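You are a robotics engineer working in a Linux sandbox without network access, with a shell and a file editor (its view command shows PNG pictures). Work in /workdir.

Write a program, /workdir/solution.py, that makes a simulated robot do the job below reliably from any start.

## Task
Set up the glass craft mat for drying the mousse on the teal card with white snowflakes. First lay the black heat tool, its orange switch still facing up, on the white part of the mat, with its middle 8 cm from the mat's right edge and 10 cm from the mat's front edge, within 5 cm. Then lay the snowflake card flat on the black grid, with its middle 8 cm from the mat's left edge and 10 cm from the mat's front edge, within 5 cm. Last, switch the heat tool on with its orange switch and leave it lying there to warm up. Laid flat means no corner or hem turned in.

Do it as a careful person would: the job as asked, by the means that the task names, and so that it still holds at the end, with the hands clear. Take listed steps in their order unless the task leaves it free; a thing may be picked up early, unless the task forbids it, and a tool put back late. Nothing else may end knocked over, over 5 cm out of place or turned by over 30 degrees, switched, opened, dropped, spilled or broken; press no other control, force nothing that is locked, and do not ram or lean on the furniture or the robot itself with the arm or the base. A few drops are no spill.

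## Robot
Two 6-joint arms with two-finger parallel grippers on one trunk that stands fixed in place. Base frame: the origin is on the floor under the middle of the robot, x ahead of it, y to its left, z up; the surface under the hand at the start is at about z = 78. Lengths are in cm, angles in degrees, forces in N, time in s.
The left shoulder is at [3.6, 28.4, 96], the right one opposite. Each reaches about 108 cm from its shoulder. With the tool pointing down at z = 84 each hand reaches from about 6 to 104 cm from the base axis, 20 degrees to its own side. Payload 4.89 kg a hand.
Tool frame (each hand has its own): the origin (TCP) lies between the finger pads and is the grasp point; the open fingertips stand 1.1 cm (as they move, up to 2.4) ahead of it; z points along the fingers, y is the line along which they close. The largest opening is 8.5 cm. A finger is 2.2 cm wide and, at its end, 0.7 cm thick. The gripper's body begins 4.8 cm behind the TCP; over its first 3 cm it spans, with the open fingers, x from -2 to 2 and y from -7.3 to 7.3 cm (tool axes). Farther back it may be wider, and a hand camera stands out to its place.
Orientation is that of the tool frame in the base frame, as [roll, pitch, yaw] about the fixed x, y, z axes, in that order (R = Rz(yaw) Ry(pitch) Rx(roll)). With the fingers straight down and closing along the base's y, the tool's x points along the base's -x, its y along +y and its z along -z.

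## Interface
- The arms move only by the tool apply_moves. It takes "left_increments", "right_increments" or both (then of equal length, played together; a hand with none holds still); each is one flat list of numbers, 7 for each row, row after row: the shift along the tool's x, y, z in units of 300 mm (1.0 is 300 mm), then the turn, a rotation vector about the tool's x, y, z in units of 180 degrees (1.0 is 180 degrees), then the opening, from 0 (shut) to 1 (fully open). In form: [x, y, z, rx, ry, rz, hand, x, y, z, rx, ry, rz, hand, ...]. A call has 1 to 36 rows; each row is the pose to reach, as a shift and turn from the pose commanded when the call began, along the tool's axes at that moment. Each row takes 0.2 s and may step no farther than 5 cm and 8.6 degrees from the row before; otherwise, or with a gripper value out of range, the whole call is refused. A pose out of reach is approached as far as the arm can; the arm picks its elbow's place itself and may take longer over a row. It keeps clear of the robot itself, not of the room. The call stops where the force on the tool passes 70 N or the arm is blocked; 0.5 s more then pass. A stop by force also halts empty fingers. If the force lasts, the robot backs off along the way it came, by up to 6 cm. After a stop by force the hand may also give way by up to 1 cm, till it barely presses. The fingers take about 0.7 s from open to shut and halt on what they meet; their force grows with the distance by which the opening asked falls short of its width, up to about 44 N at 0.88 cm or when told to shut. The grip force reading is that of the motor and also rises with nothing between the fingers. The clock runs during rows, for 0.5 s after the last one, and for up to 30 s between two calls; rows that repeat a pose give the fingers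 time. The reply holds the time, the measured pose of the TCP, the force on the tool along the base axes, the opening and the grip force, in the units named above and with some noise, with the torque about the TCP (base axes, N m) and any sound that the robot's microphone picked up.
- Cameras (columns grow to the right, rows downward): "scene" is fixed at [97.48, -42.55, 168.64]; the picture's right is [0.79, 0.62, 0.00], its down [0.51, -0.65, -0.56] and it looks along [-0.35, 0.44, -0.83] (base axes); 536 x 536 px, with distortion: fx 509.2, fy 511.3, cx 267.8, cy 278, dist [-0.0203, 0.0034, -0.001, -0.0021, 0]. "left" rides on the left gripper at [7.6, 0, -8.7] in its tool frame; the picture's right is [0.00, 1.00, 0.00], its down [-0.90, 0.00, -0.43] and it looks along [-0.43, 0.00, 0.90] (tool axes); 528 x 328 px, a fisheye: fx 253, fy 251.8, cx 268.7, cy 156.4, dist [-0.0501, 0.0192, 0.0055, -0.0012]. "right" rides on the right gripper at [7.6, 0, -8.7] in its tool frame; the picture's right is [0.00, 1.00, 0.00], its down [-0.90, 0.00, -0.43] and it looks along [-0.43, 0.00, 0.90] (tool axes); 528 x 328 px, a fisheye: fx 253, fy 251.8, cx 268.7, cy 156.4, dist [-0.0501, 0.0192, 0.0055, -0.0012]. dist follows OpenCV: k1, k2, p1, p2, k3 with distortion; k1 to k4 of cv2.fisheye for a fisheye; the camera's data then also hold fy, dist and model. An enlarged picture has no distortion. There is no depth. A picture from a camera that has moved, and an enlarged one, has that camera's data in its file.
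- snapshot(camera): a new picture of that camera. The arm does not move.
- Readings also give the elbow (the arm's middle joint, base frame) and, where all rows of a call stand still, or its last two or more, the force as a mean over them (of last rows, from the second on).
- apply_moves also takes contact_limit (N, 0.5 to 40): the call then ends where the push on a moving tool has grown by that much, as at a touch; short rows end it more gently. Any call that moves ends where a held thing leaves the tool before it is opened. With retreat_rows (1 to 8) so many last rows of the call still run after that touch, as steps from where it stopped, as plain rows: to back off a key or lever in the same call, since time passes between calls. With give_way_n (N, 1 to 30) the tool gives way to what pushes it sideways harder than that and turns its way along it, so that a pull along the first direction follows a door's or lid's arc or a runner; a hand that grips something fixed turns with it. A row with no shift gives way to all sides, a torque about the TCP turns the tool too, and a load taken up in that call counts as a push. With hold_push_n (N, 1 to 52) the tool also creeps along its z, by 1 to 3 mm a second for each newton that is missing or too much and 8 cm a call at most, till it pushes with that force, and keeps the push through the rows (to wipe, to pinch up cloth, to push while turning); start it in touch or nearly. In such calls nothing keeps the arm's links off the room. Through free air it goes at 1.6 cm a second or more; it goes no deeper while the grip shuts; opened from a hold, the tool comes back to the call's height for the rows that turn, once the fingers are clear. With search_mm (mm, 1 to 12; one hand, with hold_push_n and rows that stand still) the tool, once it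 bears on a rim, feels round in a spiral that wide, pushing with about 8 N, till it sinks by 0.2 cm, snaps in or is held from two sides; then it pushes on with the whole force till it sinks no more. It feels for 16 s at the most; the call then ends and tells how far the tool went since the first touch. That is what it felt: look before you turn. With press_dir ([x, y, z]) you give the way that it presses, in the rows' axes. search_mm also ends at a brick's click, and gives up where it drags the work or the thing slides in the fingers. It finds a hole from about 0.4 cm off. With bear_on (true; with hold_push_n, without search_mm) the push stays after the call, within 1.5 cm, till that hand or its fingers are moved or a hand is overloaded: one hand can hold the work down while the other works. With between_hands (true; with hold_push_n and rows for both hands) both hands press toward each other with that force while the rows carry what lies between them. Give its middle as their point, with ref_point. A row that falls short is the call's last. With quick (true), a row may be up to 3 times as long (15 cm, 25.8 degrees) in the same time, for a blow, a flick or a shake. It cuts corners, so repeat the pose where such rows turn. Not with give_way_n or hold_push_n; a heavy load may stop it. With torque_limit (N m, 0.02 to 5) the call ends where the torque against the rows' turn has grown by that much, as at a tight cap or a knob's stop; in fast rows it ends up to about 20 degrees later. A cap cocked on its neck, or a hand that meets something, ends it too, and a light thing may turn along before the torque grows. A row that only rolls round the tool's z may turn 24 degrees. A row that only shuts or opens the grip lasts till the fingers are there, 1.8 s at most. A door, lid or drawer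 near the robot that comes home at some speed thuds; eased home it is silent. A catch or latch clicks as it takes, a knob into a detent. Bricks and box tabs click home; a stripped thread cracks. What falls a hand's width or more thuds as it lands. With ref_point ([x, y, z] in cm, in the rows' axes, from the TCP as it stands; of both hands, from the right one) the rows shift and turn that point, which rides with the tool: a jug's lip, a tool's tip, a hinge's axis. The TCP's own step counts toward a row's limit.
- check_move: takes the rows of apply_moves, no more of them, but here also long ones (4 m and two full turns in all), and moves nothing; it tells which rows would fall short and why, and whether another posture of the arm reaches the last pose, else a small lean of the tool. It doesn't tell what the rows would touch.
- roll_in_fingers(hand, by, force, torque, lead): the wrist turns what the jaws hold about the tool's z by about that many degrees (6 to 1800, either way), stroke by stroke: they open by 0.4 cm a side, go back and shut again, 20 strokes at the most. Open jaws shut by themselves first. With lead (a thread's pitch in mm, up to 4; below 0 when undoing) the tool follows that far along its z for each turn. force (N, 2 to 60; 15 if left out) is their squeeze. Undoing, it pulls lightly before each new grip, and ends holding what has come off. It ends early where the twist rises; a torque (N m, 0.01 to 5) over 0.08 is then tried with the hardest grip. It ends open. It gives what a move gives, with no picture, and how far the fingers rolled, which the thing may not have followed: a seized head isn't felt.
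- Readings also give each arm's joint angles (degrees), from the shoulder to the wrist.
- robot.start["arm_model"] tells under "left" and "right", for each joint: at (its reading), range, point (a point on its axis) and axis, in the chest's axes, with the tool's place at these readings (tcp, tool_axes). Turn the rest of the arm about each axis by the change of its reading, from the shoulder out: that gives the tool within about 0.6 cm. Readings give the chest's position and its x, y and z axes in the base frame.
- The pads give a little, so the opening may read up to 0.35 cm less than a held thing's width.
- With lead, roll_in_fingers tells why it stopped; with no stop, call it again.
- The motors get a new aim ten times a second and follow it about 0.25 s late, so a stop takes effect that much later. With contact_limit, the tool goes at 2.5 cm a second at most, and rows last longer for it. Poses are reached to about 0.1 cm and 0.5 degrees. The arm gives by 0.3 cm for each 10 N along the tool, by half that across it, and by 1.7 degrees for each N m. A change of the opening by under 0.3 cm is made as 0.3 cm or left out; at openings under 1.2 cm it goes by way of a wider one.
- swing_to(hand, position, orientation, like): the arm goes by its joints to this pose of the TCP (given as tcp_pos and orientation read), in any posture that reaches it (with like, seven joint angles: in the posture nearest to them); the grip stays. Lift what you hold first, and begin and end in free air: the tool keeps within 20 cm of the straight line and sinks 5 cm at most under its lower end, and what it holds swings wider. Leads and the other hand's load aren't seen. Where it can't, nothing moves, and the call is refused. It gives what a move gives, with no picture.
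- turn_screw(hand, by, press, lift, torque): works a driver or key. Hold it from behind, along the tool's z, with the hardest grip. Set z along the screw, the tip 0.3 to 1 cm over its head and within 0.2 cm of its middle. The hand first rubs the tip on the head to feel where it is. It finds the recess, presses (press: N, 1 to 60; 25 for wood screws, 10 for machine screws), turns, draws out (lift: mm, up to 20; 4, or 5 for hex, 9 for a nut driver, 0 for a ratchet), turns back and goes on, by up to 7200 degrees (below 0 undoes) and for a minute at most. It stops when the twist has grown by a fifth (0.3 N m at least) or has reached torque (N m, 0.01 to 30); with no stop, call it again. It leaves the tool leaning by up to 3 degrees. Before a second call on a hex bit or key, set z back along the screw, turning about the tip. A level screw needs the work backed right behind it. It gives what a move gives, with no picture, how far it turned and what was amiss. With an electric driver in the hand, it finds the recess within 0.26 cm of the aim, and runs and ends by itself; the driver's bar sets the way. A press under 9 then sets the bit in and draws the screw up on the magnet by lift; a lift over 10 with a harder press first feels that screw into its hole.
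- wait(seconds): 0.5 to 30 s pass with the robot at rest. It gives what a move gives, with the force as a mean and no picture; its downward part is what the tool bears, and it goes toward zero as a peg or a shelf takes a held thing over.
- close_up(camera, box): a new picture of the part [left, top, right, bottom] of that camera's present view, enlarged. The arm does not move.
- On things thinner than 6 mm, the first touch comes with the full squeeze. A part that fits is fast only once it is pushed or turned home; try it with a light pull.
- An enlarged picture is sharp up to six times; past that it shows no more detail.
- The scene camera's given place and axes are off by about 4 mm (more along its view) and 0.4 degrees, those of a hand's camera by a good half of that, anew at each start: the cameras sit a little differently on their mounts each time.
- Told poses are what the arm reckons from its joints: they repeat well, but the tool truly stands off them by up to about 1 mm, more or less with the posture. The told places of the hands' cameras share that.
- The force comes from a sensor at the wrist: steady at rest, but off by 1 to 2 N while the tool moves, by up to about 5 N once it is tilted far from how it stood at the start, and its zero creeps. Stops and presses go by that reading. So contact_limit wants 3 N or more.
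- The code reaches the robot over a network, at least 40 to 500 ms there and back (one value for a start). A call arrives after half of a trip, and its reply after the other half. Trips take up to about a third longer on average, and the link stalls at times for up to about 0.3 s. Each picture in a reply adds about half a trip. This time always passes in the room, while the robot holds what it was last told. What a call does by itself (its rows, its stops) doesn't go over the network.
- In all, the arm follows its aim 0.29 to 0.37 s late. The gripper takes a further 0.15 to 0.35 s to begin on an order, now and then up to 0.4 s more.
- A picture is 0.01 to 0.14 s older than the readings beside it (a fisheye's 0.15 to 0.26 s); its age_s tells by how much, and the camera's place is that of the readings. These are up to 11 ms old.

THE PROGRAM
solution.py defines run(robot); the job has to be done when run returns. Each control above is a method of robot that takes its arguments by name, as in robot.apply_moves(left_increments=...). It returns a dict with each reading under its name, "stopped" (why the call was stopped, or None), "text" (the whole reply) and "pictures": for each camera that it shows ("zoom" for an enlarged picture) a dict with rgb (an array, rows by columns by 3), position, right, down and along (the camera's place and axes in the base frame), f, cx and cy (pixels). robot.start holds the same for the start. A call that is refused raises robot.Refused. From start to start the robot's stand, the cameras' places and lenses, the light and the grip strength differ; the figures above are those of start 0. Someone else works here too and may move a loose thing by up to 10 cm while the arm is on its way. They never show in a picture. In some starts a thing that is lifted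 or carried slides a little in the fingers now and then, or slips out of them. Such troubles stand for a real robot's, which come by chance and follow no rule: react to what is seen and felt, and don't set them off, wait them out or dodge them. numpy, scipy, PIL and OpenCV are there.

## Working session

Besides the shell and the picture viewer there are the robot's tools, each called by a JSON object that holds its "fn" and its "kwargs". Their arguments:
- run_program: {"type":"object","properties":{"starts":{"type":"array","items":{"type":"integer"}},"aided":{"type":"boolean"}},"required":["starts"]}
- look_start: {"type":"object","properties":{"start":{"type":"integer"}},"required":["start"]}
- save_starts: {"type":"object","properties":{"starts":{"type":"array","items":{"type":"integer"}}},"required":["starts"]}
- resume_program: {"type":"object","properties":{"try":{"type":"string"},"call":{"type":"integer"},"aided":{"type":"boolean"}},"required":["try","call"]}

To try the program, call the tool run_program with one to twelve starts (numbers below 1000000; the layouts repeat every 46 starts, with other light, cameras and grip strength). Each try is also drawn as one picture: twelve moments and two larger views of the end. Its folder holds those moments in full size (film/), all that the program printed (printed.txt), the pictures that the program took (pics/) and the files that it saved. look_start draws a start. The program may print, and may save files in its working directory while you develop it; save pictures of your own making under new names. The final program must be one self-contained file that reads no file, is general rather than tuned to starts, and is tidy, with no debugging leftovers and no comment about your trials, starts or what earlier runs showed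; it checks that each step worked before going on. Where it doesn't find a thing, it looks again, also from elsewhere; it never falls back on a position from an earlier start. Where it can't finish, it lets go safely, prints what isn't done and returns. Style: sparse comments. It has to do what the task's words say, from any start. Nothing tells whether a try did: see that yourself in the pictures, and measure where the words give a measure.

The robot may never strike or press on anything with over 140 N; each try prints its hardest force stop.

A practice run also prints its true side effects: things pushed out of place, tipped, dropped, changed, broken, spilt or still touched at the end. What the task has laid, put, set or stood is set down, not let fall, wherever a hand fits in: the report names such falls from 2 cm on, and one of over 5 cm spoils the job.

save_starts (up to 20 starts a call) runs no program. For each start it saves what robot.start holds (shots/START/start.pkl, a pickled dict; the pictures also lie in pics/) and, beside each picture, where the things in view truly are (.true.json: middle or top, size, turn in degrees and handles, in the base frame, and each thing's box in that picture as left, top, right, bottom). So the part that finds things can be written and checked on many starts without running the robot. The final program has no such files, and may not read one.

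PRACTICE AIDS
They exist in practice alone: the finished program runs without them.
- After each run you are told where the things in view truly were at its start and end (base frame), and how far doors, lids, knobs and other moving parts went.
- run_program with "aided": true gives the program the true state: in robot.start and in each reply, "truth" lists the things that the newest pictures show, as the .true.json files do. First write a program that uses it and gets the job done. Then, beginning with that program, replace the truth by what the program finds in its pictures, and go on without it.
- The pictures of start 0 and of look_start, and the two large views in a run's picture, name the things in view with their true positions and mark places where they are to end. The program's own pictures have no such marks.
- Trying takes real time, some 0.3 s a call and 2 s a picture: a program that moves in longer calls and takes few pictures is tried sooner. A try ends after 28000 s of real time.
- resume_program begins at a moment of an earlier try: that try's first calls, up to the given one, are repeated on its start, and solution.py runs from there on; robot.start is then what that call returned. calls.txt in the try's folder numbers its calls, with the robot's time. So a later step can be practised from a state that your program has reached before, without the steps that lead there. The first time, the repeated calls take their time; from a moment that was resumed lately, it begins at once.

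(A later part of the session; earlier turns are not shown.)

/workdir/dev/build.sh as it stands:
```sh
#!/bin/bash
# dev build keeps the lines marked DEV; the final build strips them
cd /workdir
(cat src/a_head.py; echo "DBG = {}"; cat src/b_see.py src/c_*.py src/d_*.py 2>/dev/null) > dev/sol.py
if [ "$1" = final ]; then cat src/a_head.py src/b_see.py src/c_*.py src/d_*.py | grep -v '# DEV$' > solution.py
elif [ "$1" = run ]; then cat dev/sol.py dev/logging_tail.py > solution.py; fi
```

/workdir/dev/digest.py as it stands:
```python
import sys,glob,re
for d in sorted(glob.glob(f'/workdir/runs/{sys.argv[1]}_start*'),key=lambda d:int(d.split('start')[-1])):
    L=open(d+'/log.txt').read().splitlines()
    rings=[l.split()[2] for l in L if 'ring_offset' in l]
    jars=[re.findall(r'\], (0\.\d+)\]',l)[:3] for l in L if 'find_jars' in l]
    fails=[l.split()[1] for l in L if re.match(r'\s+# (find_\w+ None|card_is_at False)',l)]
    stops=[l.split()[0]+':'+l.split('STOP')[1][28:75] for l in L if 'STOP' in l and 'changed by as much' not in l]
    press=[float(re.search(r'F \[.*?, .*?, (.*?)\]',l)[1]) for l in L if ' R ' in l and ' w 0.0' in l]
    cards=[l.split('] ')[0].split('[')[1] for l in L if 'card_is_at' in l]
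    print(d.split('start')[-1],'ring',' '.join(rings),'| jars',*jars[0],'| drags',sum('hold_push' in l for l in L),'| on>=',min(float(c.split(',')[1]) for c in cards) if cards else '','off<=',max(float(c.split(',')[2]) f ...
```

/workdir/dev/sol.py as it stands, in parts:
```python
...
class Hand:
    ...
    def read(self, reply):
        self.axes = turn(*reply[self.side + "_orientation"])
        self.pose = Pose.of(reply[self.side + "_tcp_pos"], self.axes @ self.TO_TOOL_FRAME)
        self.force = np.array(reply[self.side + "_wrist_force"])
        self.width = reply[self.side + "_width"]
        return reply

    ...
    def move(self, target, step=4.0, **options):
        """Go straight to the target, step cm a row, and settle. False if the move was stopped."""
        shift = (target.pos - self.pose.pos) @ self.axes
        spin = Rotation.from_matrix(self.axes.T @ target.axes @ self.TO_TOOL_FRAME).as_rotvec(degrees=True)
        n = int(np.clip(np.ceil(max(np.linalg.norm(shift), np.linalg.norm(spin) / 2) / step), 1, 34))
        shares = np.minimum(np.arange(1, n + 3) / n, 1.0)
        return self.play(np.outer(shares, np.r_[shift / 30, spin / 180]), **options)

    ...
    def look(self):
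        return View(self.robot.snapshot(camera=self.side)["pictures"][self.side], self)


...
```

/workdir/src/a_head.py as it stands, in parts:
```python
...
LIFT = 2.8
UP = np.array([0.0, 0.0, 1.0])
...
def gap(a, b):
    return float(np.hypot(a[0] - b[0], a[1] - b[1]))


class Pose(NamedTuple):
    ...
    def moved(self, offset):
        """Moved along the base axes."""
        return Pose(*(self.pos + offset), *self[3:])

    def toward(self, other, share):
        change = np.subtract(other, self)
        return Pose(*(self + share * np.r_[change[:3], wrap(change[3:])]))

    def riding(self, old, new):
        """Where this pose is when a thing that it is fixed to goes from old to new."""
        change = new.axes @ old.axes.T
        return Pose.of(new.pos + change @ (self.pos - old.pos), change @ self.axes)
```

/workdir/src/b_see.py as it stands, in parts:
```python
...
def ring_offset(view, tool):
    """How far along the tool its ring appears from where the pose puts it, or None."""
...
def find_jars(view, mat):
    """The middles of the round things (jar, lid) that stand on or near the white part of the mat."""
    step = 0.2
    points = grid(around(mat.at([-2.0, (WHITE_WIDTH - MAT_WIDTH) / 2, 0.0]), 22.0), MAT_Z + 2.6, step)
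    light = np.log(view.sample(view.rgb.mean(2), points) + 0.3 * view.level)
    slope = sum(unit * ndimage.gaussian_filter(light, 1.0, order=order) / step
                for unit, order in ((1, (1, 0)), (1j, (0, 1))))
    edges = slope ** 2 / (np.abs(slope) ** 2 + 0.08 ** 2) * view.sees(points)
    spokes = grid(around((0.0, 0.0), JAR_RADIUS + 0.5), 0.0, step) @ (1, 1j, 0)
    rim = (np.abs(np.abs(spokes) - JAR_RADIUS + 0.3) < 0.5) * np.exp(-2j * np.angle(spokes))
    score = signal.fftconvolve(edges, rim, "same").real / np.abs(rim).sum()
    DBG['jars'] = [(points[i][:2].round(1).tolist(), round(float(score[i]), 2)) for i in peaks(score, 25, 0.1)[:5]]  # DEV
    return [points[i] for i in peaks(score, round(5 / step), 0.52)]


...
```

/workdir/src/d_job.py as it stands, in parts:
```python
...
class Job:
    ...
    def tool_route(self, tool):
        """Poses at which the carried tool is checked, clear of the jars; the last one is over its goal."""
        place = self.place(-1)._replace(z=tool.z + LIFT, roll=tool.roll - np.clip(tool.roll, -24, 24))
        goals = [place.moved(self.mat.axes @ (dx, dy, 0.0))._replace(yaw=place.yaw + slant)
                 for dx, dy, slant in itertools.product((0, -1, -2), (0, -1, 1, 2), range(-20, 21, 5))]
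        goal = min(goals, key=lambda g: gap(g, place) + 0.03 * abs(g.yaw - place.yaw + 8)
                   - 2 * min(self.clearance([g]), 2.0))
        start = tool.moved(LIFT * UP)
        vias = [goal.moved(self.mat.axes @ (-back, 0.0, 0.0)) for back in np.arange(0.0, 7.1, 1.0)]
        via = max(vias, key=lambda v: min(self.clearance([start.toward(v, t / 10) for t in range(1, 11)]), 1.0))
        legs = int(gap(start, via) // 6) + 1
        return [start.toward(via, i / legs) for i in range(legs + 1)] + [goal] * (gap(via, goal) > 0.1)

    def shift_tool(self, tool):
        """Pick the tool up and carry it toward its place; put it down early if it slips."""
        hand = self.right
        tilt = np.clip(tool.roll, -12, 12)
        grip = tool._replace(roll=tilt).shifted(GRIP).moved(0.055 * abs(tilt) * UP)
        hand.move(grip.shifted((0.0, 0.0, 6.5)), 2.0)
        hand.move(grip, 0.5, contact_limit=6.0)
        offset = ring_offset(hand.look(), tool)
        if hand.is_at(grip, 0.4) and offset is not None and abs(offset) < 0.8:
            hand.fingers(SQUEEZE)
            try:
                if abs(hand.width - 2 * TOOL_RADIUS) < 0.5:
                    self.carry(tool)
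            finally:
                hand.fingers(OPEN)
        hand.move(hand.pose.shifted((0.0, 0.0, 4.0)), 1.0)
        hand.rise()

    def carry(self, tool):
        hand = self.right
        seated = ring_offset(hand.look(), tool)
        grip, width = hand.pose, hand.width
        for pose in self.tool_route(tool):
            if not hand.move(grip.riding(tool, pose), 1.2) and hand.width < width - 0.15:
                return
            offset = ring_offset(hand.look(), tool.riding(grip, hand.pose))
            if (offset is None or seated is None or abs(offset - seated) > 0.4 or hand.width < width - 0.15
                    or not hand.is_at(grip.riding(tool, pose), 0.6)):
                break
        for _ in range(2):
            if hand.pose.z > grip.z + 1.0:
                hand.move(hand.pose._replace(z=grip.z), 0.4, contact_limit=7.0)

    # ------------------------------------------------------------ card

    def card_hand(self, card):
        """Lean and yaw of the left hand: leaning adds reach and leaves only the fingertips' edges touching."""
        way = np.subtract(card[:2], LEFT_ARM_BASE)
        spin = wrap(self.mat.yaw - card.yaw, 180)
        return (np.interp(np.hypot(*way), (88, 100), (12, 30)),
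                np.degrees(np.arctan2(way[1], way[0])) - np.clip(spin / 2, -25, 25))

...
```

```bash
cd /workdir && python dev/digest.py 023; sed -n '/^7 /,/^5[0-6] L/p' runs/023_start32/log.txt | grep -v snap | cut -c1-200 | head -70
```

```text
14 ring -0.16 -0.16 -0.18 -0.18 -0.14 -0.14 -0.14 -0.02 | jars 0.89 0.55 0.42 | drags 3 | on>= 0.98 off<= 0.0 | press 8.2 | [] [] 
15 ring -0.12 -0.1 -0.1 -0.1 -0.08 -0.12 -0.1 0.0 | jars 0.87 0.55 0.41 | drags 3 | on>= 1.0 off<= 0.0 | press 7.5 | [] [] 
16 ring -0.08 -0.04 -0.04 -0.04 -0.04 0.0 0.0 -0.06 | jars 0.88 0.61 0.4 | drags 3 | on>= 0.98 off<= 0.02 | press 7.9 | [] [] 
17 ring -0.04 -0.02 0.12 0.12 0.1 0.1 0.12 0.0 | jars 0.83 0.58 0.39 | drags 3 | on>= 0.98 off<= 0.0 | press 6.9 | [] [] 
18 ring -0.1 -0.1 -0.1 -0.08 -0.08 -0.08 -0.1 0.04 | jars 0.87 0.57 0.42 | drags 3 | on>= 1.0 off<= 0.0 | press 7.1 | [] [] 
22 ring 0.02 0.04 0.04 0.1 0.08 0.06 0.06 0.0 | jars 0.86 0.59 0.4 | drags 3 | on>= 0.98 off<= 0.0 | press 10.1 | [] [] 
32 ring -0.1 -0.08 -0.1 -1.58 -0.08 -0.08 -0.06 -0.92 -0.12 -0.12 0.1 0.08 0.06 0.0 | jars 0.88 0.55 0.4 | drags 3 | on>= 0.97 off<= 0.0 | press 7.4 | [] [] 
39 ring -0.3 -0.3 -0.32 -0.34 -0.36 -0.32 0.06 | jars 0.87 0.51 0.39 | drags 3 | on>= 0.97 off<= 0.0 | press 14.2 | [] [] 
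7 R 8 [74.67, -22.95, 90.7] [-179.7, -0.1, -139.0] F [-0.5, -0.3, 0.2] w 6.84 0.0    t 15.1
   # find_tool [77.19, -20.86, 81.3, 1.93, 0.0, 40.83] [0.18, 0.12, [0.18, 0.01, -0.01]] 
9 R 4 [74.92, -22.79, 87.73] [179.7, 0.2, -139.0] F [-0.3, -0.2, 0.4] w 6.84 0.0    t 18.4
10 R 16 [74.95, -22.85, 81.17] [-179.7, -0.1, -139.5] F [-0.4, 0.2, 0.7] w 6.84 0.2 {'contact_limit': 6.0}   t 22.7
   # ring_offset -0.1 None 
12 R 3 [74.96, -22.85, 81.18] [-179.7, -0.1, -139.5] F [-0.1, -0.2, 1.0] w 5.15 36.7    t 25.9
   # ring_offset -0.08 None 
14 R 5 [74.9, -22.85, 83.91] [-179.7, -0.3, -139.5] F [-0.4, -0.2, -3.5] w 5.15 36.6    t 28.9
   # ring_offset -0.1 None 
16 R 10 [72.64, -27.03, 84.07] [-179.9, 0.0, -157.9] F [0.4, 1.4, 0.6] w 5.08 42.6    t 32.9
   # ring_offset -1.58 None 
18 R 10 [72.66, -27.01, 84.05] [-179.9, 0.0, -157.9] F [0.5, 1.0, 0.7] w 5.08 42.2 {'contact_limit': 7.0} STOP stopped in row 3 (right hand): the force on the tool changed by as much as was a  t 35.4
19 R 10 [72.67, -27.0, 84.05] [-179.9, 0.0, -157.9] F [0.2, 1.0, 0.9] w 5.08 42.9 {'contact_limit': 7.0} STOP stopped in row 3 (right hand): the force on the tool changed by as much as was a  t 36.9
20 R 3 [72.64, -27.04, 84.05] [-179.9, 0.0, -157.9] F [0.0, 0.2, 0.1] w 6.8 0.2    t 39.2
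21 R 6 [72.61, -27.02, 88.05] [-179.9, 0.0, -157.9] F [-0.7, 0.1, -0.2] w 6.8 0.0    t 41.5
22 R 4 [72.61, -27.04, 90.62] [-179.9, 0.0, -157.9] F [-0.5, 0.3, 0.0] w 6.8 0.0    t 43.5
   # find_tool [75.41, -25.71, 81.3, 0.65, 0.0, 28.31] [0.18, 0.13, [0.18, 0.01, -0.01]] 
24 R 3 [72.81, -27.12, 90.79] [-179.9, 0.0, -151.9] F [-0.3, 0.0, -0.2] w 6.8 0.1    t 46.9
   # find_tool [75.41, -25.7, 81.3, 0.9, 0.0, 28.32] [0.18, 0.13, [0.18, 0.02, -0.0]] 
26 R 4 [72.74, -27.1, 87.68] [-179.9, 0.0, -151.4] F [-0.2, 0.1, 1.3] w 6.8 0.1    t 50.4
27 R 15 [72.76, -27.1, 81.2] [179.7, -0.3, -151.9] F [-0.5, 0.1, 0.9] w 6.8 0.0 {'contact_limit': 6.0}   t 54.5
   # ring_offset -0.08 None 
29 R 3 [72.77, -27.1, 81.22] [179.7, -0.3, -151.9] F [-0.2, 0.1, 1.4] w 5.15 38.7    t 57.7
   # ring_offset -0.08 None 
31 R 5 [72.76, -27.14, 83.99] [179.8, 0.1, -151.8] F [-0.2, 0.1, -3.0] w 5.15 38.1    t 60.7
   # ring_offset -0.06 None 
33 R 12 [70.59, -31.08, 84.04] [179.6, -0.3, -173.7] F [0.5, 0.0, -1.6] w 5.29 42.9    t 65.1
   # ring_offset -0.92 None 
35 R 10 [70.56, -31.05, 83.15] [179.6, -0.5, -173.6] F [-0.2, 0.4, -0.6] w 5.29 42.9 {'contact_limit': 7.0} STOP stopped in row 5 (right hand): the force on the tool changed by as much as was a  t 67.
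36 R 7 [70.57, -31.05, 83.15] [179.6, -0.5, -173.6] F [0.4, 0.3, -1.0] w 5.29 42.6 {'contact_limit': 7.0} STOP stopped in row 3 (right hand): the force on the tool changed by as much as was a  t 69.5
37 R 3 [70.57, -31.05, 83.16] [179.6, -0.5, -173.6] F [0.0, 0.3, 0.5] w 6.8 0.0    t 71.4
38 R 7 [70.59, -31.03, 87.14] [179.6, -0.5, -173.6] F [-0.3, -0.1, -0.5] w 6.8 0.1    t 73.9
39 R 4 [70.57, -31.04, 90.65] [179.6, -0.5, -173.6] F [-0.2, -0.4, 0.0] w 6.8 0.0    t 75.9
   # find_tool [73.54, -30.93, 81.3, 4.07, 0.0, 9.45] [0.18, 0.13, [0.18, 0.01, -0.0]] 
41 R 4 [70.62, -31.45, 87.71] [-179.8, 0.3, -170.5] F [-0.3, -0.1, 0.5] w 6.8 0.0    t 79.2
42 R 16 [70.58, -31.42, 81.21] [179.9, -0.2, -170.5] F [-0.4, 0.0, 0.7] w 6.8 0.1 {'contact_limit': 6.0}   t 83.5
   # ring_offset -0.12 None 
44 R 3 [70.57, -31.43, 81.23] [179.9, -0.2, -170.5] F [-0.6, -0.4, 1.1] w 5.15 38.6    t 86.4
   # ring_offset -0.12 None 
46 R 5 [70.49, -31.42, 83.97] [179.9, -0.3, -170.5] F [0.1, 0.1, -3.3] w 5.15 37.6    t 89.3
   # ring_offset 0.1 None 
48 R 13 [69.77, -35.1, 84.06] [179.9, -0.2, 165.1] F [-0.2, 0.7, -2.8] w 5.15 38.0    t 93.8
   # ring_offset 0.08 None 
50 R 6 [73.68, -35.46, 84.06] [179.9, -0.3, 164.9] F [-0.8, 0.4, -3.1] w 5.15 38.1    t 96.8
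   # ring_offset 0.06 None 
52 R 10 [73.7, -35.48, 81.32] [179.9, 0.0, 164.9] F [0.2, 0.3, 0.2] w 5.15 38.3 {'contact_limit': 7.0}   t 100.7
53 R 3 [73.7, -35.49, 81.21] [179.9, 0.0, 164.9] F [-1.0, -0.3, 0.5] w 6.8 0.0    t 103.1
54 R 6 [73.73, -35.51, 85.22] [179.9, 0.0, 164.9] F [-0.2, -0.2, -0.2] w 6.8 0.0    t 105.4
55 R 5 [73.69, -35.5, 90.73] [179.9, 0.0, 164.9] F [-0.4, 0.3, 0.4] w 6.8 0.2    t 107.5
   # find_tool [76.7, -36.38, 81.3, 0.05, 0.0, -15.09] [0.17, 0.12, [0.17, 0.06, 0.02]] 
57 R 7 [70.93, -35.77, 108.65] [-179.9, 10.0, 175.1] F [-0.1, -0.1, -0.4] w 6.8 0.1    t 111.8
58 L 3 [74.25, 8.09, 108.66] [179.9, 9.9, 175.1] F [0.3, 0.5, 0.5] w 6.84 0.0    t 114.2
   # find_card [85.22, -10.83, 78.7, 0.0, 0.0, -59.04] [[85.0, -11.0, [15.0, 11.5], 1.09, 0.84]] 
60 L 9 [83.35, -7.8, 93.51] [179.9, 22.7, 121.2] F [-0.2, 0.1, -0.6] w 6.84 0.1    t 118.2
   # find_card [85.54, -10.75, 78.7, 0.0, 0.0, -59.17] [[86.0, -11.0, [14.5, 11.2], 1.04, 0.93]] 
   # bare_spot [84.89, -8.11, 78.7] None 
62 L 3 [83.36, -7.79, 93.5] [179.9, 22.7, 121.1] F [-0.1, 1.0, -0.7] w 5.04 0.1    t 121.5
63 L 8 [85.05, -8.34, 82.05] [-179.9, 23.3, 121.6] F [-0.6, -0.1, 0.5] w 5.04 0.1    t 124.2
   # card_is_at True [2254.0, 1.0, 0.0] 
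65 L 35 [84.95, -8.31, 81.1] [-179.8, 23.3, 121.7] F [-0.3, 0.6, 1.4] w 5.04 0.0 {'contact_limit': 3.0} STOP stopped in row 24 (left hand): the force on the tool changed by as much as was a  t 130.9
66 L 3 [84.96, -8.32, 81.09] [-179.8, 23.4, 121.6] F [-0.7, 0.3, 3.9] w 5.04 0.3 {'hold_push_n': 4.5}   t 132.6
67 L 6 [83.94, -4.53, 81.11] [-179.8, 23.4, 121.6] F [-1.1, -0.7, 3.7] w 5.04 0.6 {'hold_push_n': 4.5}   t 134.9
   # card_is_at True [2067.0, 1.0, 0.0] 
69 L 30 [78.22, 8.58, 81.09] [-179.8, 23.5, 175.8] F [-0.1, 1.5, 4.1] w 5.04 0.9 {'hold_push_n': 4.5}   t 142.8
   # card_is_at True [2065.0, 0.99, 0.0] 
71 L 8 [78.2, 8.57, 81.54] [-179.8, 23.4, 175.8] F [0.1, 0.9, 0.1] w 5.04 0.0    t 146.4
72 L 7 [78.15, 8.59, 90.75] [-179.8, 23.4, 175.8] F [-0.9, 0.8, 0.5] w 5.04 0.1    t 148.9
73 L 5 [79.86, 7.86, 93.84] [179.8, 11.9, 155.2] F [-0.2, 0.5, 0.0] w 5.04 0.1    t 151.0
74 L 3 [79.86, 7.86, 93.83] [179.8, 11.9, 155.2] F [-0.8, 0.3, 0.0] w 6.84 0.0    t 153.1
   # find_card [80.66, 7.56, 78.7, 0.0, 0.0, -9.02] [[81.0, 8.0, [14.5, 11.3], 1.07, 0.94]] 
```

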